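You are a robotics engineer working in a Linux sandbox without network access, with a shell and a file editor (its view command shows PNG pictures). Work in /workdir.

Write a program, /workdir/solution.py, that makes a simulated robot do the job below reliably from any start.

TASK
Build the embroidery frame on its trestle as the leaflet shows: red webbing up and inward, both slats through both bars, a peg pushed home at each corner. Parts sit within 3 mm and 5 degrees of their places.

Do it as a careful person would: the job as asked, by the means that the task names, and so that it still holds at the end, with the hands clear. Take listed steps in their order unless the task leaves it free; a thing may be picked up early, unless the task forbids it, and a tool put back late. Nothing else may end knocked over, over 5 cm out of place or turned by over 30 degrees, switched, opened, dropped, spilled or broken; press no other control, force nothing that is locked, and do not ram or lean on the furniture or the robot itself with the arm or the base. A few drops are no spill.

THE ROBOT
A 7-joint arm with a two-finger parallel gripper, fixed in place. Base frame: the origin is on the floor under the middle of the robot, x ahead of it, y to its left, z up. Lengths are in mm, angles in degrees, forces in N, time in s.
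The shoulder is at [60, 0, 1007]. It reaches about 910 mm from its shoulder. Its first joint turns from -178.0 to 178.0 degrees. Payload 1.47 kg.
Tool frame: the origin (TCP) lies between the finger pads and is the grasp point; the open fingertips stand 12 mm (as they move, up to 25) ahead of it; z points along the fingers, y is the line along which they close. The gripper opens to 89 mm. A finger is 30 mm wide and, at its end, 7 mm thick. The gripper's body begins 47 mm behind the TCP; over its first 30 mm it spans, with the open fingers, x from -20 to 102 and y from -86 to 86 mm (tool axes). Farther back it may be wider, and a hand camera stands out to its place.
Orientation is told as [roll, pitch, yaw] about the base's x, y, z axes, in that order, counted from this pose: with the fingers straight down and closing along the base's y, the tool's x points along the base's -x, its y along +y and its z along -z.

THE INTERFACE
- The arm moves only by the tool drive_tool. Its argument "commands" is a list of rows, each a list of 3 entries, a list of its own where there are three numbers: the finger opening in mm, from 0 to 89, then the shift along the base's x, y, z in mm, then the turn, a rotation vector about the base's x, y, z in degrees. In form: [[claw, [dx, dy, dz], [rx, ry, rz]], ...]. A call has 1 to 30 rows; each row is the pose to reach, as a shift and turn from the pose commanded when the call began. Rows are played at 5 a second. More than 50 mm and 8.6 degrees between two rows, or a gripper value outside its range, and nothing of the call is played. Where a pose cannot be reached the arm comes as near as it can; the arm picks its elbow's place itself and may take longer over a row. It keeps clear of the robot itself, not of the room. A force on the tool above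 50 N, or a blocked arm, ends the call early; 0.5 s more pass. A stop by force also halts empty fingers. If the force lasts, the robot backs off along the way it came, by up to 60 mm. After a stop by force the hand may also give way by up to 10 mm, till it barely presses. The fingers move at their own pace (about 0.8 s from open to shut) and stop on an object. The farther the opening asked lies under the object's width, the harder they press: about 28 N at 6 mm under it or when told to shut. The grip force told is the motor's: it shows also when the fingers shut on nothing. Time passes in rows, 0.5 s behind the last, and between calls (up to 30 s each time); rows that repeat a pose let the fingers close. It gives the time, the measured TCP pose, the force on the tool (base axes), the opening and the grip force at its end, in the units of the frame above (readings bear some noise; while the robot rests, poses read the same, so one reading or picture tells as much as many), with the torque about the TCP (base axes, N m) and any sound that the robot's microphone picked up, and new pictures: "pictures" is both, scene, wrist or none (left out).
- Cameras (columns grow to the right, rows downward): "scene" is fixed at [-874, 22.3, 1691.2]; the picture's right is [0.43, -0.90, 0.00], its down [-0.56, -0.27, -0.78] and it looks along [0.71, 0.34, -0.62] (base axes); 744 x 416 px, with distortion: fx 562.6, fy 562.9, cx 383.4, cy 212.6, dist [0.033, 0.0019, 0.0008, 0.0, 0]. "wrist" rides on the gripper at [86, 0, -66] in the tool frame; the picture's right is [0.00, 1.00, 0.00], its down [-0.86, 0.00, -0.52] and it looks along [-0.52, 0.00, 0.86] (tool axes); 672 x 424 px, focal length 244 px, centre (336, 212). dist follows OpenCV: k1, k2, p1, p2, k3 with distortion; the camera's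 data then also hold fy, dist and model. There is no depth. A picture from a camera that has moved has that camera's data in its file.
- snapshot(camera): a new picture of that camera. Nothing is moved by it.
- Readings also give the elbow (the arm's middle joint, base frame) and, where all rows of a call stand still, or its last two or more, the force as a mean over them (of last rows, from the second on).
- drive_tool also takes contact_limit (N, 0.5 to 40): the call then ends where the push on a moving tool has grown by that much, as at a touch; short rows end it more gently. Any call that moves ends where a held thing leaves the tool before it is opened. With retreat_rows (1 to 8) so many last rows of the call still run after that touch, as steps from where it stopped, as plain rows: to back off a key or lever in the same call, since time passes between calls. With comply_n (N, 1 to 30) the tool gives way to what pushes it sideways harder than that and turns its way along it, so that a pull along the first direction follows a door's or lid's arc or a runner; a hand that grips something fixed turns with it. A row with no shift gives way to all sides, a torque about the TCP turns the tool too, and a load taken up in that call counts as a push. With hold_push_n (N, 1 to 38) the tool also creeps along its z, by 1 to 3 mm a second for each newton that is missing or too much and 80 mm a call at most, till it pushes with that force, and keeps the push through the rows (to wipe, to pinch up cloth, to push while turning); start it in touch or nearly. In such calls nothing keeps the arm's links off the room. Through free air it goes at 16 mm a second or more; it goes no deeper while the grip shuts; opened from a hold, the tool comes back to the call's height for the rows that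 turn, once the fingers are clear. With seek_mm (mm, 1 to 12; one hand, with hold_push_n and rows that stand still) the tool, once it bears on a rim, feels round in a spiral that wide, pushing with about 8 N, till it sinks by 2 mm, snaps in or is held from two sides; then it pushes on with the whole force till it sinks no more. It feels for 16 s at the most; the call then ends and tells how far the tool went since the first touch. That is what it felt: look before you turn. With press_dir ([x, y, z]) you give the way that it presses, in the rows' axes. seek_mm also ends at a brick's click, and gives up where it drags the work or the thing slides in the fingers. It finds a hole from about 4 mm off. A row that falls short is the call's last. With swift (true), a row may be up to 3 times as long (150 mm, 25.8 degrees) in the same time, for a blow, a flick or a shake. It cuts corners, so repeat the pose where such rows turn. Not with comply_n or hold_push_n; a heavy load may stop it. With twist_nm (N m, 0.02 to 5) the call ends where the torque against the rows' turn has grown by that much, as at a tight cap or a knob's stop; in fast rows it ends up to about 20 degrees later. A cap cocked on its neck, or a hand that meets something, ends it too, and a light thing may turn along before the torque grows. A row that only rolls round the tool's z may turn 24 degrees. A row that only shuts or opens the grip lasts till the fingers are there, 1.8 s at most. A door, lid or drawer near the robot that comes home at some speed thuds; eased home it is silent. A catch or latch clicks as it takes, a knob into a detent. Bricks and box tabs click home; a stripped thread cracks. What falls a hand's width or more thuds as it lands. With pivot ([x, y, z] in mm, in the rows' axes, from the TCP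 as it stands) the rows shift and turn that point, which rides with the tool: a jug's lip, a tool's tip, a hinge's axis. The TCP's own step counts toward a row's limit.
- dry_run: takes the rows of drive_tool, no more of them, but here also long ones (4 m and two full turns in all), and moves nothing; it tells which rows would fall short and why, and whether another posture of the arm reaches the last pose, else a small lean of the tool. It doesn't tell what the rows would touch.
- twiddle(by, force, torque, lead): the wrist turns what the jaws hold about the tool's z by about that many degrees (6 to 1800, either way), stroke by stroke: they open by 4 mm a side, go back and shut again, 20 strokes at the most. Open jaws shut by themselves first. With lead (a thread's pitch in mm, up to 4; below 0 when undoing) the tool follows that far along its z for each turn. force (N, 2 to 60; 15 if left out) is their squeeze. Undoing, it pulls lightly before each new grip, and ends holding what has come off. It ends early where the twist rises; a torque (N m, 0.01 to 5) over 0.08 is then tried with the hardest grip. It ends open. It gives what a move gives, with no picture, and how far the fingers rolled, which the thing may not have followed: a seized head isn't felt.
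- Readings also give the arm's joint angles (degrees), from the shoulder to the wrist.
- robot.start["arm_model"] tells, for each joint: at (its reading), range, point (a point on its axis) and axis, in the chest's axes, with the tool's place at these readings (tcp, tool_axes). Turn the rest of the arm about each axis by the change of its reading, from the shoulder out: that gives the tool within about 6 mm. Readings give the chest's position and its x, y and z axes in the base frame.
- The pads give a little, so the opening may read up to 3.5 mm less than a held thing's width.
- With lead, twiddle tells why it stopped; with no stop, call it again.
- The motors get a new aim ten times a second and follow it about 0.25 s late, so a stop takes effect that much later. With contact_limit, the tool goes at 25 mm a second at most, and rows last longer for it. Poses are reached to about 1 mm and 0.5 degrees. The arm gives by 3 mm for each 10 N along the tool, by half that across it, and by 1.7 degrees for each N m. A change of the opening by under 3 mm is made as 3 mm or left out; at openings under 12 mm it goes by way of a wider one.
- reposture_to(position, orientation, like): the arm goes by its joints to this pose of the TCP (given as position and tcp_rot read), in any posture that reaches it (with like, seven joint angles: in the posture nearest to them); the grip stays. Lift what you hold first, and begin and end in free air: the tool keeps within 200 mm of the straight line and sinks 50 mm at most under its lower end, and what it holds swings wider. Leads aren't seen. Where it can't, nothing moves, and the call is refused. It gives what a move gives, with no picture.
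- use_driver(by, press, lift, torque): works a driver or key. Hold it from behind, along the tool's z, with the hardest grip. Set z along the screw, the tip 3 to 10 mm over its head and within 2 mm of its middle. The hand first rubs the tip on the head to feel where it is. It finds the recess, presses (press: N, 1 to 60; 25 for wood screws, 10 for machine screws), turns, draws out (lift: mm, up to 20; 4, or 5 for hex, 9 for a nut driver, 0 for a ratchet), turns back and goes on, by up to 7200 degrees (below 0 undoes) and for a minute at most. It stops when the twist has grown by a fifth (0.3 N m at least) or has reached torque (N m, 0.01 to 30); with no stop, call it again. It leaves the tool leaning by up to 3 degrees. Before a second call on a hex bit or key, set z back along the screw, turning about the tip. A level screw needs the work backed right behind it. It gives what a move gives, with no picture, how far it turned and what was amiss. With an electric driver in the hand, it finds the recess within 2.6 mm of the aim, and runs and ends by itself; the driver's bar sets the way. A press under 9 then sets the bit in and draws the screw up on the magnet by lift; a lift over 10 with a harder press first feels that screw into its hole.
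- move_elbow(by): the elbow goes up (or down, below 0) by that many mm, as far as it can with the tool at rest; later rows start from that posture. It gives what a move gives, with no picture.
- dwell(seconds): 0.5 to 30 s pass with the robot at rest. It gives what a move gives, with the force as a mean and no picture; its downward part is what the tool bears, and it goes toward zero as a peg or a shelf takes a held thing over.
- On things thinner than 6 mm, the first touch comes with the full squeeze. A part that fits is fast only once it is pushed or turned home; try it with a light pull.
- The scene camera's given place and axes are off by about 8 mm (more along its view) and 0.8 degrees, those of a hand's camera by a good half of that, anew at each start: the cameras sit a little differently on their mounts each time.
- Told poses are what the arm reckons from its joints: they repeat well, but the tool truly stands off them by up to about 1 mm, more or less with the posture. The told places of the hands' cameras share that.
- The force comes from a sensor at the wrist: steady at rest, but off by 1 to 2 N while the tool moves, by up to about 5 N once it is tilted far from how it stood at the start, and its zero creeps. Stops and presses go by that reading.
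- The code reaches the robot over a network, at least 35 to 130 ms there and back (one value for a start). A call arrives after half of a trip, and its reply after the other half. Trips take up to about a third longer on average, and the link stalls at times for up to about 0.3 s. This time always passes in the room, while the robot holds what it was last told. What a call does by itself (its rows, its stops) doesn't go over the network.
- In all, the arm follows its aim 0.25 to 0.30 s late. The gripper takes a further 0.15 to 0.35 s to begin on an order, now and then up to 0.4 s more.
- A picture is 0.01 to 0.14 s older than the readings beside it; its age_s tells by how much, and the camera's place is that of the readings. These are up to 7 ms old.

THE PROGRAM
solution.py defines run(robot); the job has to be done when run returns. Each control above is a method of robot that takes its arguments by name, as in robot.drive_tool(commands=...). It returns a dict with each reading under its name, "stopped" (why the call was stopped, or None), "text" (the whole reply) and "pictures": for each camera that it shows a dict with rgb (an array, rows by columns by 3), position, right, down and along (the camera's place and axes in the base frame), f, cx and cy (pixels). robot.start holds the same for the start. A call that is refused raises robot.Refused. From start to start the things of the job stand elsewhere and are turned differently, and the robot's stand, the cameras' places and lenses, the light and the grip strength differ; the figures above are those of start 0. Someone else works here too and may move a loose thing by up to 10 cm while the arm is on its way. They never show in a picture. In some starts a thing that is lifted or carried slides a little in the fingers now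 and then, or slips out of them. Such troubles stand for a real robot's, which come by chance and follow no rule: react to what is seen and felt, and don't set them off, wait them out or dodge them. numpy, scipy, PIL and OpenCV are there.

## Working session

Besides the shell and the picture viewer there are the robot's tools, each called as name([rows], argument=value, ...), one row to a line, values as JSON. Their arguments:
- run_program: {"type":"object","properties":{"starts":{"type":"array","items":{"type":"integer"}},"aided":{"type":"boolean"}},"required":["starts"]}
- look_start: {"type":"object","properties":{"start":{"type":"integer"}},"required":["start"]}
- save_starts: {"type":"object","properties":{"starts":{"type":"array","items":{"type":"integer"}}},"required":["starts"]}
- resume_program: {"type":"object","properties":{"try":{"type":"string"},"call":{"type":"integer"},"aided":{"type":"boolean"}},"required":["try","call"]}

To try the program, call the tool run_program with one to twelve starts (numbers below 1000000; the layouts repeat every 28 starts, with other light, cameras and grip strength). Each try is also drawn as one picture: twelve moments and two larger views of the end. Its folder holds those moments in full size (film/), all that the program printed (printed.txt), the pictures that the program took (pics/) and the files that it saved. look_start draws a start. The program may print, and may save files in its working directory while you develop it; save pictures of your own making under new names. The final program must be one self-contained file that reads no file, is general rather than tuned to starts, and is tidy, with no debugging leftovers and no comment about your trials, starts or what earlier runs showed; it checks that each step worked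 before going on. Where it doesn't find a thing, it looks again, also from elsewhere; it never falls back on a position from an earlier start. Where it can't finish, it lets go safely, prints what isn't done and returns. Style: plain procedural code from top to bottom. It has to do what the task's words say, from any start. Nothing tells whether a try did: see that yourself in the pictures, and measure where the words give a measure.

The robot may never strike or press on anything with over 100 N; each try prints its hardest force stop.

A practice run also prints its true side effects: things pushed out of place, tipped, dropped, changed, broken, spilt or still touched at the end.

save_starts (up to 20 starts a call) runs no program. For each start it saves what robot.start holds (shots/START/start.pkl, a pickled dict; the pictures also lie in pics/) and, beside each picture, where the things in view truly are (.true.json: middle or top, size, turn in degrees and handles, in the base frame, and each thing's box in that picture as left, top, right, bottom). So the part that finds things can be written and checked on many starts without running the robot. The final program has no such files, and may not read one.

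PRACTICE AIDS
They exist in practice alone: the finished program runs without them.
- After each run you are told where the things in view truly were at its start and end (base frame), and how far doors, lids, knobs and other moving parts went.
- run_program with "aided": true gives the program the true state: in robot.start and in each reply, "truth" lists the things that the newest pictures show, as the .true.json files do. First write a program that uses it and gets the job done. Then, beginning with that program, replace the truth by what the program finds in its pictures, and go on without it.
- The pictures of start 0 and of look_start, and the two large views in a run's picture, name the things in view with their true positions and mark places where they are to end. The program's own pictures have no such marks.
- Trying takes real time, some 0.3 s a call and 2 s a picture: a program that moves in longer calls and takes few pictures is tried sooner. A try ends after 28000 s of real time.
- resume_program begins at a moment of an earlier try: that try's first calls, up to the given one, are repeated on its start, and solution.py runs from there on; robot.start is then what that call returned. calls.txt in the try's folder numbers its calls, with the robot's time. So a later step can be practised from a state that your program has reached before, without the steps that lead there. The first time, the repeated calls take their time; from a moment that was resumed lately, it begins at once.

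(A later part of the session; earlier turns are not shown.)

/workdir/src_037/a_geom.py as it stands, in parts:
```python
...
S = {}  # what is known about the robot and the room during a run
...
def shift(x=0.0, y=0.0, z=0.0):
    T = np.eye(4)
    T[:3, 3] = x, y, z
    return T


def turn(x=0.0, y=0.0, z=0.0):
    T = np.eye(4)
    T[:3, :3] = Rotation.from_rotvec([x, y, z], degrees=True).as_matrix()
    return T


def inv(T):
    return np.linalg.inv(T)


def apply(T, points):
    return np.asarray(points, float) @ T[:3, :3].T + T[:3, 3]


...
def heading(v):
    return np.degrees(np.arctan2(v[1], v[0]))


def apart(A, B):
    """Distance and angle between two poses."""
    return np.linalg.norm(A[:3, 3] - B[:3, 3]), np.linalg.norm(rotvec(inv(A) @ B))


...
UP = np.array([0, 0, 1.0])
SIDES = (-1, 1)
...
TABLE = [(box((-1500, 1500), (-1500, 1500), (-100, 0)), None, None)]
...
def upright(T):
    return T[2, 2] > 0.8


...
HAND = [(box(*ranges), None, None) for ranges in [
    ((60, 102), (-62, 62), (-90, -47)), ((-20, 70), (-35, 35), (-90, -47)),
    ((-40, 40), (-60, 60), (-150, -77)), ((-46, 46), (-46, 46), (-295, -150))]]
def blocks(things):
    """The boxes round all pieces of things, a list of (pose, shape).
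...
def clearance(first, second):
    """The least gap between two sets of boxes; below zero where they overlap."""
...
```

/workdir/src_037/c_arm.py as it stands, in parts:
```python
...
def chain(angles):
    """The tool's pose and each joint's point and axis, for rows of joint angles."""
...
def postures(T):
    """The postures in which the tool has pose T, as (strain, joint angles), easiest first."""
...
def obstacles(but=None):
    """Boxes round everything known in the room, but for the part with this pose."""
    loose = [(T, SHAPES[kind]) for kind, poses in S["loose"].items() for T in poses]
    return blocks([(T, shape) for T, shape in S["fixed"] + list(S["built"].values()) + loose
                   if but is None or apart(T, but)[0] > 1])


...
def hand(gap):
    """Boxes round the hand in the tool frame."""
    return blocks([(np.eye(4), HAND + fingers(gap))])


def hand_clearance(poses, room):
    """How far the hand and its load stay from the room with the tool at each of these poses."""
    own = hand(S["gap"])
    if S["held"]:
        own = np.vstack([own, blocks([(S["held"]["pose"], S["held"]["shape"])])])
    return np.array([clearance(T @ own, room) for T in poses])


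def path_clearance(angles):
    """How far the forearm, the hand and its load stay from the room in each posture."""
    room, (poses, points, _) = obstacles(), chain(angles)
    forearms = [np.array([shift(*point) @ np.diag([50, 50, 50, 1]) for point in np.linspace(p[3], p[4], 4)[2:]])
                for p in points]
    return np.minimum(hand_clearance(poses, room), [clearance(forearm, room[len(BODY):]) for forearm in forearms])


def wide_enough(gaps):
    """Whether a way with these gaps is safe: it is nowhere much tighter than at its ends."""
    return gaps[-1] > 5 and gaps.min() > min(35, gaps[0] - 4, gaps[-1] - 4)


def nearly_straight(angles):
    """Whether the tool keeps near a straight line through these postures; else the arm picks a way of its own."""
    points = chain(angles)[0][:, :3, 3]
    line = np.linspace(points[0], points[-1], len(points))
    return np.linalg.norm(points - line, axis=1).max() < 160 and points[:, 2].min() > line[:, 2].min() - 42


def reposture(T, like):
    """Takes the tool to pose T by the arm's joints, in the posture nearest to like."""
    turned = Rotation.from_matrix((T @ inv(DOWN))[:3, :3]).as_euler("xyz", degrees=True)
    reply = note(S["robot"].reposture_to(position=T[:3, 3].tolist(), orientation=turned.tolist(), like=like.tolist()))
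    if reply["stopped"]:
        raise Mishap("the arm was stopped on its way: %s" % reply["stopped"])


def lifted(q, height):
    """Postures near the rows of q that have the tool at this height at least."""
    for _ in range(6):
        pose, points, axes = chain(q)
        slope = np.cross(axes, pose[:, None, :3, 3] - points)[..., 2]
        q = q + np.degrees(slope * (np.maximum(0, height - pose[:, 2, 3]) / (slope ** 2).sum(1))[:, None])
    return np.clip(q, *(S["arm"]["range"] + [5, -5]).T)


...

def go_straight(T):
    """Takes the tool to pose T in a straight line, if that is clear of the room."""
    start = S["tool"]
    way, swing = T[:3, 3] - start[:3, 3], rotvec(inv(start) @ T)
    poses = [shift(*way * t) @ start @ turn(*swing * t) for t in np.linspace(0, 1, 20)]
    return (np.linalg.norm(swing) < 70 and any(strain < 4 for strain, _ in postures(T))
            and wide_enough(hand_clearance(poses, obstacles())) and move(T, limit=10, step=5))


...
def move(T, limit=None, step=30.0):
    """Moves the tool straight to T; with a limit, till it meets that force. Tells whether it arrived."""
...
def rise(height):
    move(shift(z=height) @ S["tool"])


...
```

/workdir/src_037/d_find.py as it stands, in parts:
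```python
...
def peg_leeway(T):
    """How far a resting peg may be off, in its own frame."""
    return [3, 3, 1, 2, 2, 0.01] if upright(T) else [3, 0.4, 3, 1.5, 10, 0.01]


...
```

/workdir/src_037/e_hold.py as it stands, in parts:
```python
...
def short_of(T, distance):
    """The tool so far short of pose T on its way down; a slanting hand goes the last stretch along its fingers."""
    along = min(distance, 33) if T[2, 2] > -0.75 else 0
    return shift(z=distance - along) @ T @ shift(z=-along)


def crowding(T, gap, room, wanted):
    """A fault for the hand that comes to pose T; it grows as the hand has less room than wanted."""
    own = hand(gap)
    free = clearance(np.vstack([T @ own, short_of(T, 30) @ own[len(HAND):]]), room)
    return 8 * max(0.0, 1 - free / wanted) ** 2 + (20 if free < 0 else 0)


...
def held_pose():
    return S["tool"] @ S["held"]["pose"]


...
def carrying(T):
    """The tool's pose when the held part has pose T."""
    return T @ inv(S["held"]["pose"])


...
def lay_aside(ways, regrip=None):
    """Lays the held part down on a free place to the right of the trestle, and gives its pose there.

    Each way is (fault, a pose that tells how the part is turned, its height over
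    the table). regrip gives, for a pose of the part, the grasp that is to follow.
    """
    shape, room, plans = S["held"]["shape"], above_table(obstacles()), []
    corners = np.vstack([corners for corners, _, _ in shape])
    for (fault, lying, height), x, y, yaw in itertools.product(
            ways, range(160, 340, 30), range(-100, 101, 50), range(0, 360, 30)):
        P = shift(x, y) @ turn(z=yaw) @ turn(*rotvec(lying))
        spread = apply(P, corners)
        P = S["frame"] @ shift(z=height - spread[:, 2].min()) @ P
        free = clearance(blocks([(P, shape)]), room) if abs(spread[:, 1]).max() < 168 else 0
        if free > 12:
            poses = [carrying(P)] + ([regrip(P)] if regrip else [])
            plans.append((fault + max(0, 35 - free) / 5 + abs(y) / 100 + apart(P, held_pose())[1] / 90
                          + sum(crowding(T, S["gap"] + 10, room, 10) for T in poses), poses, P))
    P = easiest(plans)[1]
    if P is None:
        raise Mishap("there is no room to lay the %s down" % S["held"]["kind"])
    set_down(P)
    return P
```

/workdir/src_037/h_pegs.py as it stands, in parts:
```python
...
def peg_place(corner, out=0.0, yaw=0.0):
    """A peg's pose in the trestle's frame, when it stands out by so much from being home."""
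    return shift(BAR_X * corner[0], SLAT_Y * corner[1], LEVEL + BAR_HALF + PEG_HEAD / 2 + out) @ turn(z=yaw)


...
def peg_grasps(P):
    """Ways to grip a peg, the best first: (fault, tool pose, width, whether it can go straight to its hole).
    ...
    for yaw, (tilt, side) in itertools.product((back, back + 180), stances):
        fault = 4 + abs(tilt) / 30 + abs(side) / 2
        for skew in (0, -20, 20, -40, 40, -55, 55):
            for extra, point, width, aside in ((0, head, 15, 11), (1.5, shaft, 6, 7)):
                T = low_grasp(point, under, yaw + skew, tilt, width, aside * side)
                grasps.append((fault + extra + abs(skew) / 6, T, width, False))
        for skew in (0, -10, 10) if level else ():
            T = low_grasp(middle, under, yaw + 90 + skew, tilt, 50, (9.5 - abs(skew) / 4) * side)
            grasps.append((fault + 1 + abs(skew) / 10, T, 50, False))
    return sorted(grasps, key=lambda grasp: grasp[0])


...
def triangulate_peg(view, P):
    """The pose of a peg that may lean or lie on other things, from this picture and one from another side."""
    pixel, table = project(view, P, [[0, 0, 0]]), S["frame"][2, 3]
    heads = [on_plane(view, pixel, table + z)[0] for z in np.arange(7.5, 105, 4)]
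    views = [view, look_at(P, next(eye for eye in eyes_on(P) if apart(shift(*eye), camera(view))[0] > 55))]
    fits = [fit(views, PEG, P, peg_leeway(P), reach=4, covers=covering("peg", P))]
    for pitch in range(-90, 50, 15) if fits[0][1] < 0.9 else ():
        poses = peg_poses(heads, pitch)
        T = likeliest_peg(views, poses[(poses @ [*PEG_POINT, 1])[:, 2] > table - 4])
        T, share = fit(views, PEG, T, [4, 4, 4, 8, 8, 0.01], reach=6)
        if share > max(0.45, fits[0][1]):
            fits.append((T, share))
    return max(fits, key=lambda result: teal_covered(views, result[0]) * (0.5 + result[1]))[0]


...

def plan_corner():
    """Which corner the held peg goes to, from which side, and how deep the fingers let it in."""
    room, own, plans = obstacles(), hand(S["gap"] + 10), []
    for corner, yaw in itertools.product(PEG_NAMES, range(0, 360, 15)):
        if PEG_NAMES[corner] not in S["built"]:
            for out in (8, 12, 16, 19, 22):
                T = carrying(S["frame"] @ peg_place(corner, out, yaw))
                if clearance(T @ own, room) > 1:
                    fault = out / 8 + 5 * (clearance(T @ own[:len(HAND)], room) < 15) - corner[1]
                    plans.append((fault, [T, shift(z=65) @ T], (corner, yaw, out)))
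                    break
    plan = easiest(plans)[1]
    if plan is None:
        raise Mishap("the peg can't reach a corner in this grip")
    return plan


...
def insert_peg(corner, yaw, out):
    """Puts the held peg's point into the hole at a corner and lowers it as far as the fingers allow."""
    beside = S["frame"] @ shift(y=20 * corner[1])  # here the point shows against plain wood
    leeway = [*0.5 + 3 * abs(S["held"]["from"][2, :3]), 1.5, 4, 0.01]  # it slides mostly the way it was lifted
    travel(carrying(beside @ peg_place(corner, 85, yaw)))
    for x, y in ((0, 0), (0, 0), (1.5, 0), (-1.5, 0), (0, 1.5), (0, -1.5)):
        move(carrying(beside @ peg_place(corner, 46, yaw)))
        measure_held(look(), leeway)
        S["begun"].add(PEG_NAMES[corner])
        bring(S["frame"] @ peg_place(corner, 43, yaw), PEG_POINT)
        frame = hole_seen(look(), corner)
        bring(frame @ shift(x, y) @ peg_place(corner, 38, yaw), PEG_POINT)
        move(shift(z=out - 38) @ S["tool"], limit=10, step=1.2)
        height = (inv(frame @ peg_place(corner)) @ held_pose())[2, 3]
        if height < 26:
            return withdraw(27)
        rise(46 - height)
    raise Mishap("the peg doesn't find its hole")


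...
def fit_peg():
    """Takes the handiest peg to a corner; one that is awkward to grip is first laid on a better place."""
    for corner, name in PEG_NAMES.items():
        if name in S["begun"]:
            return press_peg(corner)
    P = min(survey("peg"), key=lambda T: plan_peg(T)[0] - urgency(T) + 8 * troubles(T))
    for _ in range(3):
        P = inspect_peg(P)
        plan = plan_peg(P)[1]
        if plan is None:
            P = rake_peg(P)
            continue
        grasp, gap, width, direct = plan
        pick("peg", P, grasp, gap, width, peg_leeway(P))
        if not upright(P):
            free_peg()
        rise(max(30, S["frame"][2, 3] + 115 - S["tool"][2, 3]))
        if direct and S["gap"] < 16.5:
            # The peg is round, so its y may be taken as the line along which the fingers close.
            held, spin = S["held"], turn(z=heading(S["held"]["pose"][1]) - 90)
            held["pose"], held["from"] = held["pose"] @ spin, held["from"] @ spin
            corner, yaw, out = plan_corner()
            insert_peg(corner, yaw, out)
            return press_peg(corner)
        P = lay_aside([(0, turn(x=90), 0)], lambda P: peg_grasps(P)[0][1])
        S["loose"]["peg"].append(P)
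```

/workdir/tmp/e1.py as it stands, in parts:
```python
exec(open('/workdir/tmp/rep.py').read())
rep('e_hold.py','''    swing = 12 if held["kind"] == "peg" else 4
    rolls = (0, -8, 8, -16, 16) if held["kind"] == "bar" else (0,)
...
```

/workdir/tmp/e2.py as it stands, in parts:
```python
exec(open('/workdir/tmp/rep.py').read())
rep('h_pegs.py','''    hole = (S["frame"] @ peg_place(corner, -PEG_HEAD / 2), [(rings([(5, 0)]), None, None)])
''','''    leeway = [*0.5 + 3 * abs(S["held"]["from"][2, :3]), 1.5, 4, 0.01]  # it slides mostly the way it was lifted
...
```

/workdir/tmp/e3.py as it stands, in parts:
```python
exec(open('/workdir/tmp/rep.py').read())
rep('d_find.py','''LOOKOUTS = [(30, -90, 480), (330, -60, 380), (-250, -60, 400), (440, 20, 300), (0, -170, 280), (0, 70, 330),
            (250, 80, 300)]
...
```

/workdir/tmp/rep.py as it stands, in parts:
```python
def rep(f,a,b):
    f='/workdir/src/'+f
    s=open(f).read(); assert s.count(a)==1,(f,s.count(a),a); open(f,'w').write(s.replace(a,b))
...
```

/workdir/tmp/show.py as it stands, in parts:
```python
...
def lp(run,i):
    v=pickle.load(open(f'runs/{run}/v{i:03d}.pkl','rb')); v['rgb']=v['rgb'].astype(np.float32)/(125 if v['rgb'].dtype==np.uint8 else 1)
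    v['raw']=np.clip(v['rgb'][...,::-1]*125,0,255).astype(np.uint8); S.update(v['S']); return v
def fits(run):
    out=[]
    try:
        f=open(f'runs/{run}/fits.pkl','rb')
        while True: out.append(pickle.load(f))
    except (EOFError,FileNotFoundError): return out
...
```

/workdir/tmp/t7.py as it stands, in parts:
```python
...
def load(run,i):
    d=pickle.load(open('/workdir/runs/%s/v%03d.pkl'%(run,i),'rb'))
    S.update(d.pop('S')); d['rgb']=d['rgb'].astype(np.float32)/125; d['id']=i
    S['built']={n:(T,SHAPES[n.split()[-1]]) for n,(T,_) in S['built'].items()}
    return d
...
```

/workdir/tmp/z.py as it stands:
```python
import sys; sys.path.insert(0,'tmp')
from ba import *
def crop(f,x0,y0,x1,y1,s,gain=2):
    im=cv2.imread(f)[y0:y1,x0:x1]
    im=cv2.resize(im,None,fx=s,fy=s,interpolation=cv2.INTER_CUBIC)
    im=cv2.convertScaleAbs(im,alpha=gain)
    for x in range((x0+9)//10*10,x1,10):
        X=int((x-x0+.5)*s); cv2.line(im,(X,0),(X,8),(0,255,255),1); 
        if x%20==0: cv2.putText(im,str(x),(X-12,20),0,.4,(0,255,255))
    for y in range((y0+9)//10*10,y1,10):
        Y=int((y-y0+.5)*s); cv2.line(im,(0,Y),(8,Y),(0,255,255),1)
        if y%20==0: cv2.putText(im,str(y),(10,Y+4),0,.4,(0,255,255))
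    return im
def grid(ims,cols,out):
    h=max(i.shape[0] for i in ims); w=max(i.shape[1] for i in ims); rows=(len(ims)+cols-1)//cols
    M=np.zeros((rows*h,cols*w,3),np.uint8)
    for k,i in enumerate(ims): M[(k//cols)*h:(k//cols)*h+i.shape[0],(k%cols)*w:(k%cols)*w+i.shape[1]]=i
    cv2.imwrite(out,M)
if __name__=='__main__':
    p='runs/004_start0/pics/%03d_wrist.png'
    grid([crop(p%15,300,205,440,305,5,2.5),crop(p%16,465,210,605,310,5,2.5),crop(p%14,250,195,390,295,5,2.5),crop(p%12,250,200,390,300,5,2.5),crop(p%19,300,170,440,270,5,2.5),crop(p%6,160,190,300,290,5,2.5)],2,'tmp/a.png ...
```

```bash
cd /workdir && cat tmp/dev.py; cat tmp/q4.py; ls runs | tail -40; cat tmp/lg.sh
```

```text
import sys,json,glob,pickle,time,os
sys.path.insert(0,'/workdir/tmp')
import numpy as np, cv2
from z import grid
np.set_printoptions(precision=2,suppress=True,linewidth=170)
src=''.join(open(f).read() for f in sorted(glob.glob('/workdir/src/[a-y]_*.py')))
exec(compile(src,'all','exec'))
S['mount']=np.eye(4)
NOM=np.eye(4); NOM[:3,:3]=np.array([[0,1,0],[-.8563,0,-.5164],[-.5164,0,.8563]]).T; NOM[:3,:3]=Rotation.from_matrix(NOM[:3,:3]).as_matrix(); NOM[:3,3]=[86.3,0,-66.3]
def lv(f,gap=89):
    j=json.load(open(f.replace('.png','.json'))); j['rgb']=cv2.imread(f)[...,::-1].copy()
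    v=make_view(j,None,gap)
    if 'wrist' in f: v['tool']=v['told']@inv(NOM)
    v['raw']=j['rgb'][...,::-1].copy(); v['name']=f
    return v
def draw(v,items,s=2,gain=1.4,covers=()):
    im=cv2.resize(cv2.convertScaleAbs(v['raw'],alpha=gain),None,fx=s,fy=s,interpolation=cv2.INTER_CUBIC)
    for T,shape in items:
        pts,px,n,k,sz=outline(v,T,shape,hidden(v,covers))[:5]
        if not len(px): continue
        d,st=edges(v,px,n,k,2)
        for p,dd,ss in zip(px,d,st):
            col=(255,0,0) if ss<.05 else (0,255,0) if abs(dd)<.5 else (0,255,255) if dd>0 else (255,0,255)
            cv2.circle(im,tuple(np.round(((p+.5)*s-.5)*16).astype(int)),int(16*max(1,s/4)),col,-1,cv2.LINE_AA,4)
    return im
def six(T): return np.r_[T[:3,3],rotvec(T)]
exec(open('/workdir/tmp/show.py').read().split("if __name__")[0])
n=max(int(f[1:4]) for f in os.listdir('runs/038_start1013') if f[0]=='v')
v=lp('038_start1013',n); NOM[:]=inv(v['tool'])@v['told']
S['built']={k:(T,SHAPES[k.split()[-1]]) for k,(T,_) in S['built'].items()}
del S['built']['near left peg']; S['loose']['peg']=[]
F=inv(S['frame'])
print('arm points',S['arm']['point'].round(0).tolist(), S['arm']['at'])
views=[lv('runs/037_start1013/pics/%d_wrist.png'%i,g) for i,g in ((445,89),(447,89),(450,27),(452,27))]
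P=find_pegs(views[0])[0]
look_at=lambda P,e: views[1]
P=triangulate_peg(views[0],P); print('tri',six(F@P),'axis',(F@P)[:3,2])
for w in views[2:]:
    P,sh=fit([w],PEG,P,peg_leeway(P),reach=10 if w is views[2] else 6); print(six(F@P),(F@P)[:3,2],sh)
P4,sh=fit(views,PEG,P,[4,4,4,8,8,.01],reach=6); print('4 views',six(F@P4),(F@P4)[:3,2],sh)
T=shift(z=-33)@views[3]['tool']; S['tool']=T; S['gap']=14.6
S['held']={'kind':'peg','shape':PEG,'pose':inv(T)@P,'width':14.6,'from':P}
T=shift(z=S['frame'][2,3]+115-T[2,3])@T; S['tool']=T
print([(round(s,1),q.round(0)) for s,q in postures(T)][:3])
def set_down(G):
    print('goal',six(F@G)); C=carrying(G); print('tool',(F@C)[:3,3],(F@C)[:3,2],(F@C)[:3,0])
    for H in (C,shift(z=70)@C):
      for s,q in postures(H)[:3]:
        _,pts,_=chain(q[None]); print(round(s,1),q.round(0),apply(F,pts[0,3:]).round(0).tolist(),path_clearance(q[None]))
lay_aside([(0, turn(x=90), 0)], lambda P: peg_grasps(P)[0][1])
031_start55
031_start72
031_start74
031_start83
032_start59
032_start60
033_start59
033_start60
034_start59
034_start60
035_start63
035_start69
035_start70
035_start75
035_start77
035_start84
035_start88
036_start55
036_start77
036_start83
036_start84
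037_start1008
037_start1009
037_start1010
037_start1011
037_start1012
037_start1013
037_start1014
037_start1015
037_start1016
037_start1017
037_start1018
037_start1019
038_start1013
039_start29
039_start35
039_start38
039_start39
039_start57
039_start63
#!/bin/bash
# lg.sh RUN t0 t1 [grep -v pattern]
awk -v a=$2 -v b=$3 '$1>=a && $1<=b' /workdir/runs/$1/log.txt | grep -v EXTRA | grep -v "${4:-^$}" | sed -E 's/ +/ /g; s/\[ /[/g; s/ miss \[[^]]*\]//; s/REPLY stopped in row ([0-9]+): the force on the tool changed by as much as was asked.*/TOUCH row \1/; s/limit None //' | cut -c1-${W:-150}
```

```bash
cd /workdir && cat > tmp/q5.py <<'E'
exec(open('/workdir/tmp/show.py').read().split("if __name__")[0])
run='039_start35'
last={}
for f in sorted(glob.glob(f'runs/{run}/v*.pkl')):
    d=pickle.load(open(f,'rb')); s=d['S']
    if 'frame' not in s: continue
    F=inv(s['frame'])
    bars=[apply(F,np.array(t['centre'])).round(0).tolist() for t in s.get('truth',[]) if 'bar' in t['name'] and apply(F,np.array(t['centre']))[0]>40]
    if bars and bars!=last: print(f[-8:],round(s['clock']),bars); last=bars
E
python3 tmp/q5.py | tail; grep -n "reposture" runs/036_start55/log.txt | sed -E 's/ +/ /g' | head -50
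```

```text
v001.pkl 3 [[323.0, 462.0, 15.0], [387.0, 433.0, 15.0]]
v002.pkl 6 [[217.0, 28.0, 14.0], [281.0, -1.0, 13.0]]
v004.pkl 16 [[223.0, 26.0, 15.0], [287.0, -3.0, 15.0]]
v005.pkl 20 [[224.0, 26.0, 14.0], [288.0, -3.0, 14.0]]
v010.pkl 50 [[288.0, -3.0, 14.0]]
v019.pkl 104 [[106.0, -2.0, 123.0]]
v020.pkl 106 [[106.0, 0.0, 71.0]]
v021.pkl 110 [[106.0, 1.0, 65.0]]
v022.pkl 119 [[107.0, 0.0, 49.0]]
v106.pkl 864 [[104.0, 0.0, 51.0]]
2: 2 reposture [183.6 391.4 378. ] [ 61 -37 9 136 9 50 -7] like off 1.0
6: 4 reposture [ 30.58 -129.15 377.86] [ 83 -61 0 148 4 61 -8] like off 2.0
10: 10 reposture [-10.14 -9.84 169.79] [ 90 -5 2 133 0 52 -88] like off 2.0
13: 15 reposture [ 10.31 -9.97 150.45] [ 78 -2 11 134 1 48 89] like off 11.0
16: 19 reposture [ 0.41 -0.35 109.54] [ 76 4 15 134 -1 42 2] like off 15.0
27: 31 reposture [ 30.59 -129.7 378.53] [ 82 -59 1 147 5 61 -8] like off 2.0
35: 36 reposture [174.89 -40.65 124.97] [ 71 1 -4 134 0 45 -34] like off 3.0
45: 49 reposture [-105.7 -1.08 149. ] [ 84 2 20 128 -1 50 15] like off 18.0
91: 67 reposture [-19.88 -54.1 157.47] [ 62 -27 31 160 64 30 -79] like off 1.0
98: 72 reposture [ 30.29 -129.8 378.73] [ 70 -60 8 147 16 63 -18] like off 1.0
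106: 79 reposture [281.48 5.88 125.39] [ 60 16 -2 114 1 50 148] like off 1.0
116: 94 reposture [105. -0.42 149. ] [ 68 1 10 129 0 50 -12] like off 10.0
129: 106 reposture [ 60.22 -53.62 158.17] [ 75 -22 2 158 48 29 -83] like off 1.0
136: 110 reposture [ 30.79 -129.8 378.03] [ 70 -60 8 147 16 63 -17] like off 1.0
143: 116 reposture [-276.09 85.16 117.35] [ 97 33 27 94 -17 57 22] like off 1.0
153: 129 reposture [-133.08 175.24 375.29] [ 83 10 24 92 -13 53 28] like off 1.0
154: 130 reposture [ 57.36 158.06 378.98] [ 71 2 16 101 -9 50 36] like off 2.0
155: 132 reposture [227.82 82.33 383.13] [ 60 -6 8 110 -4 46 42] like off 1.0
156: 133 reposture [ 299.32 -100.68 130.34] [ 49 2 0 131 0 46 49] like off 1.0
192: 153 reposture [ 66.92 -99.6 150.25] [ 77 -19 3 150 1 50 79] like off 3.0
220: 183 reposture [ 30.79 -129.2 378.53] [ 96 -60 -7 147 -7 61 2] like off 2.0
227: 189 reposture [-336.85 65.42 117.14] [105 36 25 89 -17 59 27] like off 1.0
237: 201 reposture [-300.13 100.2 128.86] [ 97 38 31 85 -21 63 -48] like off 1.0
252: 221 reposture [-66.32 98.7 150.15] [ 96 18 2 108 -1 55 -82] like off 4.0
280: 251 reposture [330.22 -98.39 277.74] [ 40 -16 -3 132 32 48 -71] like off 1.0
290: 257 reposture [321.1 43.88 95.91] [107 28 -47 127 -1 9 43] like off 1.0
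297: 263 reposture [355.06 61.25 113.62] [ 55 32 6 93 -26 57 -78] like off 0.0
309: 277 reposture [248.79 95.69 170.84] [ 53 36 8 75 13 82 -104] like off 2.0
310: 278 reposture [130.93 120.43 157.56] [ 55 55 1 66 55 107 -132] like off 1.0
324: 294 reposture [109.68 99.98 172.55] [ 55 19 27 104 -10 59 -124] like off 1.0
337: 308 reposture [330.32 -98.39 277.94] [ 39 -16 -2 132 33 48 -72] like off 0.0
346: 313 reposture [446.58 5.86 104.99] [ 55 26 -10 111 11 24 -8] like off 2.0
353: 318 reposture [485.3 45.24 112.61] [45 38 1 85 0 44 -3] like off 0.0
365: 347 reposture [305.5 -2.05 98.09] [ 58 14 -1 125 -11 30 36] like off 0.0
373: 360 reposture [270.59 2.17 95.39] [ 71 15 -3 125 -48 40 110] like off 1.0
380: 365 reposture [309.98 6.75 113.39] [52 32 1 90 7 75 21] like off 1.0
392: 379 reposture [104.75 111.47 167.75] [ 60 36 7 82 31 86 -55] like off 3.0
393: 381 reposture [-90.08 125.15 157.66] [ 73 49 7 78 55 97 -132] like off 2.0
408: 402 reposture [-109.92 100.1 172.25] [ 81 19 24 103 -9 60 139] like off 1.0
421: 418 reposture [330.72 -99.19 278.24] [ 40 -16 -3 133 32 48 -72] like off 1.0
429: 424 reposture [318.25 -70.32 95.95] [ 60 10 -1 132 -50 40 113] like off 1.0
435: 426 reposture [245.83 -61.19 104.46] [ 64 4 4 139 -51 40 115] like off 4.0
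451: 435 reposture [354.47 -78.57 144.85] [ 40 11 6 118 -1 51 -107] like off 6.0
462: 448 reposture [ 111.55 -114.32 172.14] [ 70 -6 2 131 -1 74 -2] like off 2.0
475: 464 reposture [ 109.92 -100.52 171.95] [ 72 -19 2 146 1 54 -48] like off 2.0
488: 476 reposture [329.72 -98.29 278.34] [ 40 -16 -2 132 32 48 -71] like off 1.0
495: 481 reposture [ 391.85 -207.06 95.58] [ 26 6 -5 138 51 40 -116] like off 5.0
501: 485 reposture [ 340.02 -147.89 134.42] [ 38 -2 3 137 1 40 0] like off 5.0
502: 488 reposture [ 277.05 -117.02 104.53] [ 45 -1 15 144 -50 40 116] like off 15.0
518: 493 reposture [ 382.04 -156.91 146.21] [ 31 5 6 125 -1 50 60] like off 7.0
```

```bash
cd /workdir && W=200 tmp/lg.sh 039_start35 835 870 | grep -v "^ *[0-9]* fit\|find_p" | head -50; grep -n "reposture_to" -B1 runs/036_start55/calls.txt | tail -40 | cut -c1-160
```

```text
 839 reposture [280.73 16.8 93.57] [55 25 0 106 0 49 -125] like off 0.0
 842 move True limit 4 [279.99 17.69 38.07] [-0.41 0.64 -0.39] F [-0.8 0. -0.5] [54 31 1 108 0 42 -125]
 845 move True limit 3 [280.67 16.68 23.27] [0.29 -0.36 0.81] F [-0.7 0.2 -0.3] [54 32 1 108 0 40 -125]
 846 claw 56.9 56.9 F [-0.8 0. 0. ]
 848 move True [280.27 16.52 149.07] [-0.6 -0.2 -0.7] F [-0.6 -0.1 -0.5] [54 20 1 104 0 56 -125]
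 849 claw 89 88.9 F [-0.8 0.2 -0.2]
 849 easiest 0.05 of 90
 851 reposture [330.2 -99.81 278.27] [33 -8 0 124 34 50 -76] like off 1.0
 852 look 104 tool [330.5 -99.61 277.87 24.19 24.22 -87.71] gap 88.9
 852 plan_peg 0.0 [363. 24. 46. 0. -0. -0.] ((27, 15, True), 'tilt 0', 'skew -0')
 852 plan_peg 6.3 [281. -0. 7. 90. -0. -0.] ((18, 6, False), 'tilt 0', 'skew -0')
 852 plan_peg 5.0 [325. -59. 7. 38. -104. -104.] ((62, 50, False), 'tilt 0', 'skew -90')
 852 plan_peg 4.0 [251. 18. 7. 54. -88. -88.] ((27, 15, False), 'tilt 0', 'skew -0')
 854 claw 89 88.9 F [-0.4 1. -1.2]
 854 easiest 1.60 of 86
 858 reposture [211.33 18.61 94.82] [73 16 -3 124 -48 40 110] like off 1.0
 859 look 105 tool [211.43 18.71 95.02 -47.4 1.06 171.16] gap 88.9
 859 easiest 2.67 of 90
 863 reposture [216.67 -36.49 113.74] [81 42 -53 100 -120 -66 61] like off 1.0
 864 look 106 tool [217.37 -36.8 113.74 10.09 18.12 -56.26] gap 88.9
 864 triangulated [254.19 15.92 7.3 54. -89.02 -88.95] [254.21 15.91 7.31 52.34 -90.76 -90.72]
 864 plan_peg 4.5 [254. 16. 7. 52. -91. -91.] ((27, 15, False), 'tilt 0', 'skew 0')
 867 claw 27 26.9 F [-0.3 0.9 -0.9]
 869 reposture [380.66 123.08 177.35] [70 31 -27 105 -60 -8 -16] like off 0.0
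224-224 395.5 s drive_tool
225:225 401.7 s reposture_to
--
233-233 412.8 s drive_tool
234:234 417.7 s reposture_to
--
236-236 420.0 s drive_tool
237:237 424.5 s reposture_to
238-238 425.3 s drive_tool
239:239 426.5 s reposture_to
--
241-241 429.5 s drive_tool
242:242 434.6 s reposture_to
--
248-248 444.4 s drive_tool
249:249 448.1 s reposture_to
--
258-258 462.0 s drive_tool
259:259 463.7 s reposture_to
--
267-267 474.1 s drive_tool
268:268 476.3 s reposture_to
--
270-270 478.8 s drive_tool
271:271 480.8 s reposture_to
272-272 481.6 s drive_tool
273:273 485.0 s reposture_to
274:274 488.0 s reposture_to
--
276-276 491.4 s drive_tool
277:277 493.3 s reposture_to
--
283-283 502.7 s drive_tool
284:284 505.0 s reposture_to
--
319-319 542.7 s drive_tool
320:320 545.2 s reposture_to
--
328-328 555.4 s drive_tool
329:329 557.6 s reposture_to
```

```bash
cd /workdir && cat tmp/show.py | head -30; cat > tmp/q6.py <<'E'
exec(open('/workdir/tmp/show.py').read().split("if __name__")[0])
run='039_start35'
v=lp(run,105)
F=inv(S['frame'])
a=S['joints']; b=np.array([81,42,-53,100,-120,-66,61.])
q=np.linspace(a,b,21)
P,pts,_=chain(q)
g=path_clearance(q)
for T,c in zip(P,g): print((F@T)[:3,3].round(0),(F@T)[:3,2].round(2),round(c,1))
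print(nearly_straight(q))
print([ (k,(F@T)[:3,3].round(0)) for k,(T,_) in S['built'].items()])
for n in (104,105,106,107):
    s=pickle.load(open(f'runs/{run}/v{n:03d}.pkl','rb'))['S']
    print(n,[(t['name'],apply(F,np.array(t['centre'])).round(1).tolist()) for t in s['truth'] if 'bar' in t['name']])
E
python3 tmp/q6.py
```

```text
# show.py RUN scale ids... : overlays the logged fits on the logged views
exec(open('/workdir/tmp/dev.py').read())
def lp(run,i):
    v=pickle.load(open(f'runs/{run}/v{i:03d}.pkl','rb')); v['rgb']=v['rgb'].astype(np.float32)/(125 if v['rgb'].dtype==np.uint8 else 1)
    v['raw']=np.clip(v['rgb'][...,::-1]*125,0,255).astype(np.uint8); S.update(v['S']); return v
def fits(run):
    out=[]
    try:
        f=open(f'runs/{run}/fits.pkl','rb')
        while True: out.append(pickle.load(f))
    except (EOFError,FileNotFoundError): return out
ALL=dict(SHAPES,trestle=TRESTLE)
if __name__=='__main__':
    run=sys.argv[1]; sc=float(sys.argv[2]); ims=[]; F=fits(run); crop=None
    for a in sys.argv[3:]:
        if ',' in a: crop=list(map(int,a.split(',')))
    for a in sys.argv[3:]:
        if ',' in a: continue
        i=abs(int(a)); v=lp(run,i); items=[]
        for ids,name,T0,T,lee,k,m in F:
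            if ids[-1]==i and name in ALL and a[0]!='-': S['mount']=m; items.append((T,ALL[name],k.get('covers',())))
        im=cv2.resize(cv2.convertScaleAbs(v['raw'],alpha=1.3),None,fx=sc,fy=sc,interpolation=cv2.INTER_CUBIC); base=im.copy()
        for T,sh,cov in items:
            d=draw(v,[(T,sh)],s=sc,gain=1.3,covers=cov); m=(d!=base).any(2); im[m]=d[m]
        if crop: im=im[int(crop[1]*sc):int(crop[3]*sc),int(crop[0]*sc):int(crop[2]*sc)].copy()
        cv2.putText(im,str(i),(3,14),0,.5,(0,255,255)); ims.append(im)
    grid(ims,max(1,min(len(ims),int(2050/ims[0].shape[1]))),'tmp/a.png')
[211.  19.  95.] [ 0.51 -0.02 -0.86] 70.7
[226.  38.  99.] [ 0.53  0.05 -0.85] 65.3
[239.  54. 102.] [ 0.54  0.13 -0.83] 67.1
[249.  70. 106.] [ 0.55  0.2  -0.81] 69.7
[258.  83. 110.] [ 0.54  0.27 -0.79] 73.1
[264.  94. 113.] [ 0.53  0.33 -0.78] 74.7
[269. 103. 116.] [ 0.51  0.39 -0.76] 71.7
[271. 110. 118.] [ 0.49  0.44 -0.75] 68.7
[272. 114. 120.] [ 0.46  0.49 -0.74] 66.4
[271. 115. 120.] [ 0.42  0.53 -0.74] 68.7
[269. 114. 119.] [ 0.37  0.56 -0.74] 71.3
[265. 111. 118.] [ 0.32  0.58 -0.75] 71.4
[261. 104. 116.] [ 0.27  0.59 -0.76] 67.9
[256.  95. 114.] [ 0.21  0.59 -0.78] 63.7
[251.  83. 111.] [ 0.15  0.58 -0.8 ] 59.7
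[246.  68. 109.] [ 0.1   0.56 -0.82] 57.9
[240.  51. 107.] [ 0.04  0.53 -0.85] 60.4
[235.  31. 107.] [-0.02  0.48 -0.87] 63.5
[230.  10. 107.] [-0.07  0.43 -0.9 ] 62.4
[226. -13. 110.] [-0.13  0.37 -0.92] 60.7
[221. -37. 114.] [-0.18  0.3  -0.94] 62.4
True
[('left bar', array([-110.,    0.,   48.])), ('right bar', array([110.,   0.,  48.]))]
104 [('frame bar', [-105.4, 0.5, 48.7]), ('frame bar', [106.6, 0.2, 48.5])]
105 [('frame bar', [-105.4, 0.5, 48.7]), ('frame bar', [106.6, 0.2, 48.5])]
106 [('frame bar', [-105.4, 0.5, 48.7]), ('frame bar', [103.6, 0.2, 50.5])]
107 [('frame bar', [-105.4, 0.5, 48.7]), ('frame bar', [103.6, 0.2, 50.5])]
```

```bash
cd /workdir && python3 tmp/show.py 039_start35 1 -104 -105 -106 -107 && W=200 tmp/lg.sh 039_start35 858 864 | head -30; grep -n "MISHAP\|REPLY\|HEARD" runs/039_start35/log.txt | grep -v "changed by as much" | cut -c1-220 | tail -20
```

```text
 858 reposture [211.33 18.61 94.82] [73 16 -3 124 -48 40 110] like off 1.0
 859 look 105 tool [211.43 18.71 95.02 -47.4 1.06 171.16] gap 88.9
 859 fit block [105] share 1.00 [360.43 46.81 15.18 -0.06 0.04 7.42] moved [0.64 0.91 0.73 0.01 0. 0.05]
 859 find_pegs () [[282, 0, 7, 90, 0, 0], [326, -58, 7, 37, -105, -104], [363, 24, 47, 0, 0, 0], [254, 16, 7, 54, -89, -89]]
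 859 fit peg [105] share 0.39 [254.19 15.92 7.3 54. -89.02 -88.95] moved [-0.03 0. -0.09 0.02 -0.26 -0. ]
 859 easiest 2.67 of 90
 863 reposture [216.67 -36.49 113.74] [81 42 -53 100 -120 -66 61] like off 1.0
 864 look 106 tool [217.37 -36.8 113.74 10.09 18.12 -56.26] gap 88.9
 864 fit peg [105, 106] share 0.33 [254.21 15.91 7.31 52.34 -90.76 -90.72] moved [0. 0.01 -0.03 -0.02 -2.54 -0. ]
 864 fit peg [105, 106] share 0.33 [252.26 14.94 38.99 6.86 -5.5 31.59] moved [-2.19 -0. -0.3 5.01 -7.13 -0.26]
 864 fit peg [105, 106] share 0.37 [255.78 16.28 44.58 10.27 6.7 63.71] moved [0.88 -1.05 1.61 -3.4 0.2 0. ]
 864 fit peg [105, 106] share 0.24 [250.82 20.22 56.31 18.44 -39.82 -123.45] moved [-1.16 -5.85 -0.07 5.51 -0.69 -0.13]
 864 fit peg [105, 106] share 0.30 [255.22 14.4 57.15 21.21 -48.94 -121.55] moved [0.71 -0.08 -2.94 -1.81 -1.98 -0.04]
 864 fit peg [105, 106] share 0.39 [254.04 15.82 15.81 46.95 -47.81 -79.83] moved [0.16 -3.08 -1.63 1.02 -1.72 -0.02]
 864 fit peg [105, 106] share 0.51 [254.08 16.14 3.52 53.75 -53.68 -77.04] moved [-0.22 -3.67 -0.88 -5.64 -1.31 -0.01]
 864 fit peg [105, 106] share 0.39 [254.16 15.86 6.09 51.82 -87.44 -91.48] moved [0.07 -1.2 -0. -2.56 1.39 -0.01]
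 864 fit peg [105, 106] share 0.37 [253.99 15.87 5.05 57.82 -104.44 -83.25] moved [0.14 -2.13 0.72 -1.81 -2.42 0.07]
 864 fit peg [105, 106] share 0.41 [253.85 15.85 6.13 62.04 -127.41 -66.41] moved [0.27 -0.9 0.77 4.91 0.11 0.02]
 864 fit peg [105, 106] share 0.41 [253.72 15.83 7.06 63.92 -131.96 -61.66] moved [0.36 0.05 0.39 -4.93 -0.48 0. ]
 864 triangulated [254.19 15.92 7.3 54. -89.02 -88.95] [254.21 15.91 7.31 52.34 -90.76 -90.72]
 864 plan_peg 4.5 [254. 16. 7. 52. -91. -91.] ((27, 15, False), 'tilt 0', 'skew 0')
285:  271   HEARD thud
361:  356   HEARD thud
443:  435   HEARD thud
522:  523   HEARD thud, thud
564:  566   HEARD thud
680:  701   HEARD thud
721:  742   HEARD thud
762:  785   HEARD thud
906:  937   HEARD thud
947:  973   HEARD thud
1028: 1054   HEARD thud
1069: 1088   HEARD thud
1111: 1129   HEARD thud, thud
1186: 1222   HEARD thud
```

View /workdir/tmp/a.png

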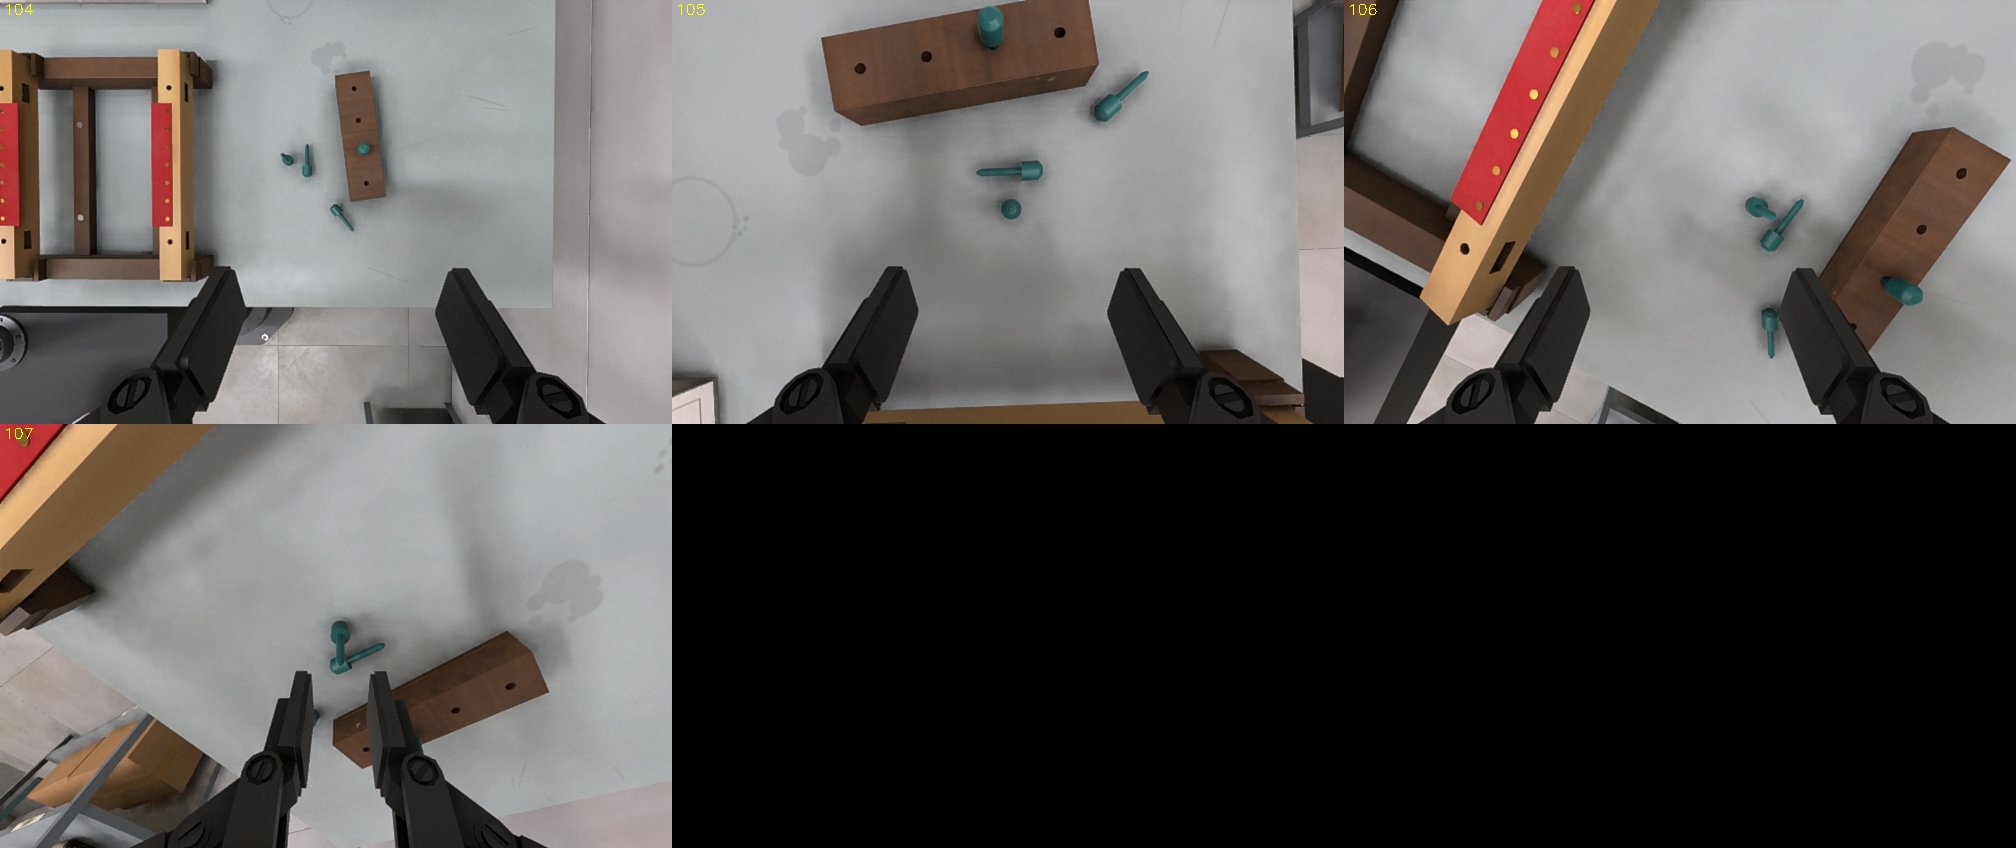

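```bash
cd /workdir && cat tmp/rep.py && cat > tmp/e9.py <<'E'
exec(open('/workdir/tmp/rep.py').read())
s=open('/workdir/src/c_arm.py').read()
a=s.index('def lifted(q, height):'); b=s.index('def go_straight(T):')
s=s[:a]+'''def pinned(q, places):
    """Postures near the rows of q that have the tool at these places."""
    for _ in range(8):
        pose, points, axes = chain(q)
        J, miss = np.cross(axes, pose[:, None, :3, 3] - points), places - pose[:, :3, 3]
        q = q + np.degrees(J @ np.linalg.solve(J.swapaxes(1, 2) @ J + 100 * np.eye(3), miss[..., None]))[..., 0]
    return np.clip(q, *(S["arm"]["range"] + [5, -5]).T)


def route(goal, legs, raised, low):
    """The postures at which the arm stops on its way to the posture goal."""
    stops = np.linspace(S["joints"], goal, legs + 1)
    places = apply(inv(S["frame"]), chain(stops)[0][:, :3, 3])
    if low:  # straight, but away from the table's edge
        places = np.linspace(places[0], places[-1], legs + 1) + raised * UP
        places[:, 1] = np.clip(places[:, 1], -40, 70)
    else:
        places[:, 2] = np.maximum(places[:, 2], places[[0, -1], 2].mean() + raised)
    stops[1:-1] = pinned(stops, apply(S["frame"], places))[1:-1]
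    return stops


def follow(stops, T, stride):
    """Goes through these postures to pose T, in steps over which no joint turns by more than stride."""
    steps = []
    for leg in zip(stops[:-1], stops[1:]):
        length = max(np.ptp(leg, axis=0).max(), apart(*chain(np.array(leg))[0])[0] / 3.5)
        steps += list(np.linspace(*leg, 2 + int(length / stride))[1:])
    for q in steps[:-1]:
        reposture(chain(q[None])[0][0], q)
    reposture(T, steps[-1])


def go_by_joints(T):
    """Takes the tool to pose T by its joints, if there is a way that is clear of the room.

    A peg rolls far when it is dropped, so it is carried low and slowly.
    """
    goals = sorted(postures(T), key=lambda goal: goal[0] + abs(goal[1] - S["joints"]).max() / 150)
    gently = S["held"] is not None and S["held"]["kind"] == "peg"
    routes = [(5, raised, True) for raised in (0, 20, 45) if gently]
    routes += [(legs, raised, False) for legs, raised in ((1, 0), (2, 30), (3, 30), (3, 80), (4, 120), (4, 220))]
    for (legs, raised, low), (_, goal) in itertools.product(routes, goals[:5]):
        stops = route(goal, legs, raised, low)
        ways = np.linspace(stops[:-1], stops[1:], 4 + 16 // legs, axis=1)
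        if all(map(nearly_straight, ways)) and wide_enough(path_clearance(np.vstack(ways))):
            try:
                follow(stops, T, 13 if gently else 60)
                return True
            except S["robot"].Refused:
                continue
    return False


'''+s[b:]
open('/workdir/src/c_arm.py','w').write(s)
rep('c_arm.py','"""Whether the tool keeps near a straight line through these postures; else the arm picks a way of its own."""',
 '"""Whether the tool keeps near a straight line through these postures."""')
rep('e_hold.py','''    """A fault for the hand that comes to pose T; it grows as the hand has less room than wanted."""
    own = hand(gap)
    free = clearance(np.vstack([T @ own, short_of(T, 30) @ own[len(HAND):]]), room)
''','''    """A fault for the hand that comes to pose T and leaves again; it grows as the hand has less room than wanted."""
    body, tips = np.split(hand(gap), [len(HAND)])
    body = np.vstack([T @ body, T @ shift(z=-30) @ body, short_of(T, 60) @ body])
    free = min(clearance(np.vstack([body, T @ tips, short_of(T, 30) @ tips]), room),
               clearance(body, blocks([(S["frame"], TABLE)])) - 5)
''')
rep('e_hold.py','''        if free > 12:
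            poses = [carrying(P)] + ([regrip(P)] if regrip else [])
            plans.append((fault + max(0, 35 - free) / 5 + abs(y) / 100 + apart(P, held_pose())[1] / 90
                          + sum(crowding(T, S["gap"] + 10, room, 10) for T in poses), poses, P))
''','''        if free > 12 and carrying(P)[2, 2] < -0.2:
            poses = [carrying(P)] + ([regrip(P)] if regrip else [])
            tight = [crowding(T, S["gap"] + 10, room, 10) for T in poses]
            total = fault + sum(tight) + max(0, 35 - free) / 5 + abs(y) / 100 + apart(P, held_pose())[1] / 90
            plans += [(total, poses, P)] if tight[0] < 20 else []
''')
rep('d_find.py','return [3, 3, 1, 2, 2, 0.01] if upright(T) else','return [3, 3, 1, 2, 2, 0.01] if abs(T[2, 2]) > 0.8 else')
rep('h_pegs.py','for pitch in range(-90, 50, 15) if fits[0][1] < 0.9 else ():','for pitch in [*range(-90, 50, 15), 90] if fits[0][1] < 0.9 else ():')
rep('h_pegs.py','''            grasps.append((fault + 1 + abs(skew) / 10, T, 50, False))''','''            grasps.append((fault + 1 + abs(skew) / 10, T, 50, False))''')
rep('h_pegs.py','''def plan_corner():''','''def lift_peg():
    """Lifts the held peg slowly, till it is clear of the things around it."""
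    poses = [shift(z=z) @ S["tool"] for z in range(60, 121, 15)]
    move(poses[np.minimum(hand_clearance(poses, obstacles()), 25).argmax()], step=10)
    if S["gap"] < 16.5:
        # The peg is round, so its x may be taken as the line along which the fingers close.
        held, spin = S["held"], turn(z=heading(S["held"]["pose"][1]))
        held["pose"], held["from"] = held["pose"] @ spin, held["from"] @ spin


def plan_corner():''')
rep('h_pegs.py','''        rise(max(30, S["frame"][2, 3] + 115 - S["tool"][2, 3]))
        if direct and S["gap"] < 16.5:
            # The peg is round, so its y may be taken as the line along which the fingers close.
            held, spin = S["held"], turn(z=heading(S["held"]["pose"][1]) - 90)
            held["pose"], held["from"] = held["pose"] @ spin, held["from"] @ spin
            corner''','''        lift_peg()
        if direct and S["gap"] < 16.5:
            corner''')
rep('h_pegs.py','''        P = lay_aside([(0, turn(x=90), 0)], lambda P: peg_grasps(P)[0][1])
''','''        # One that stood on its head may be let go with its point still raised; it then falls flat.
        ways = [(raised / 6, turn(x=side * (90 + raised)), 0) for side in SIDES for raised in (0, 35)]
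        P = lay_aside(ways, lambda P: peg_grasps(P)[0][1])
''')
rep('h_pegs.py','1.5, 4, 0.01]  # it slides mostly','4, 1.5, 0.01]  # it slides mostly')
rep('h_pegs.py','peg_place(corner, 85, yaw)','peg_place(corner, 60, yaw)')
E
python3 tmp/e9.py && ./mk.sh
```

```text
def rep(f,a,b):
    f='/workdir/src/'+f
    s=open(f).read(); assert s.count(a)==1,(f,s.count(a),a); open(f,'w').write(s.replace(a,b))
def cut(f,a,b,new):
    f='/workdir/src/'+f
    s=open(f).read(); i=s.index(a); j=s.index(b,i+1) if b else len(s); open(f,'w').write(s[:i]+new+s[j:])
1857 solution.py
```

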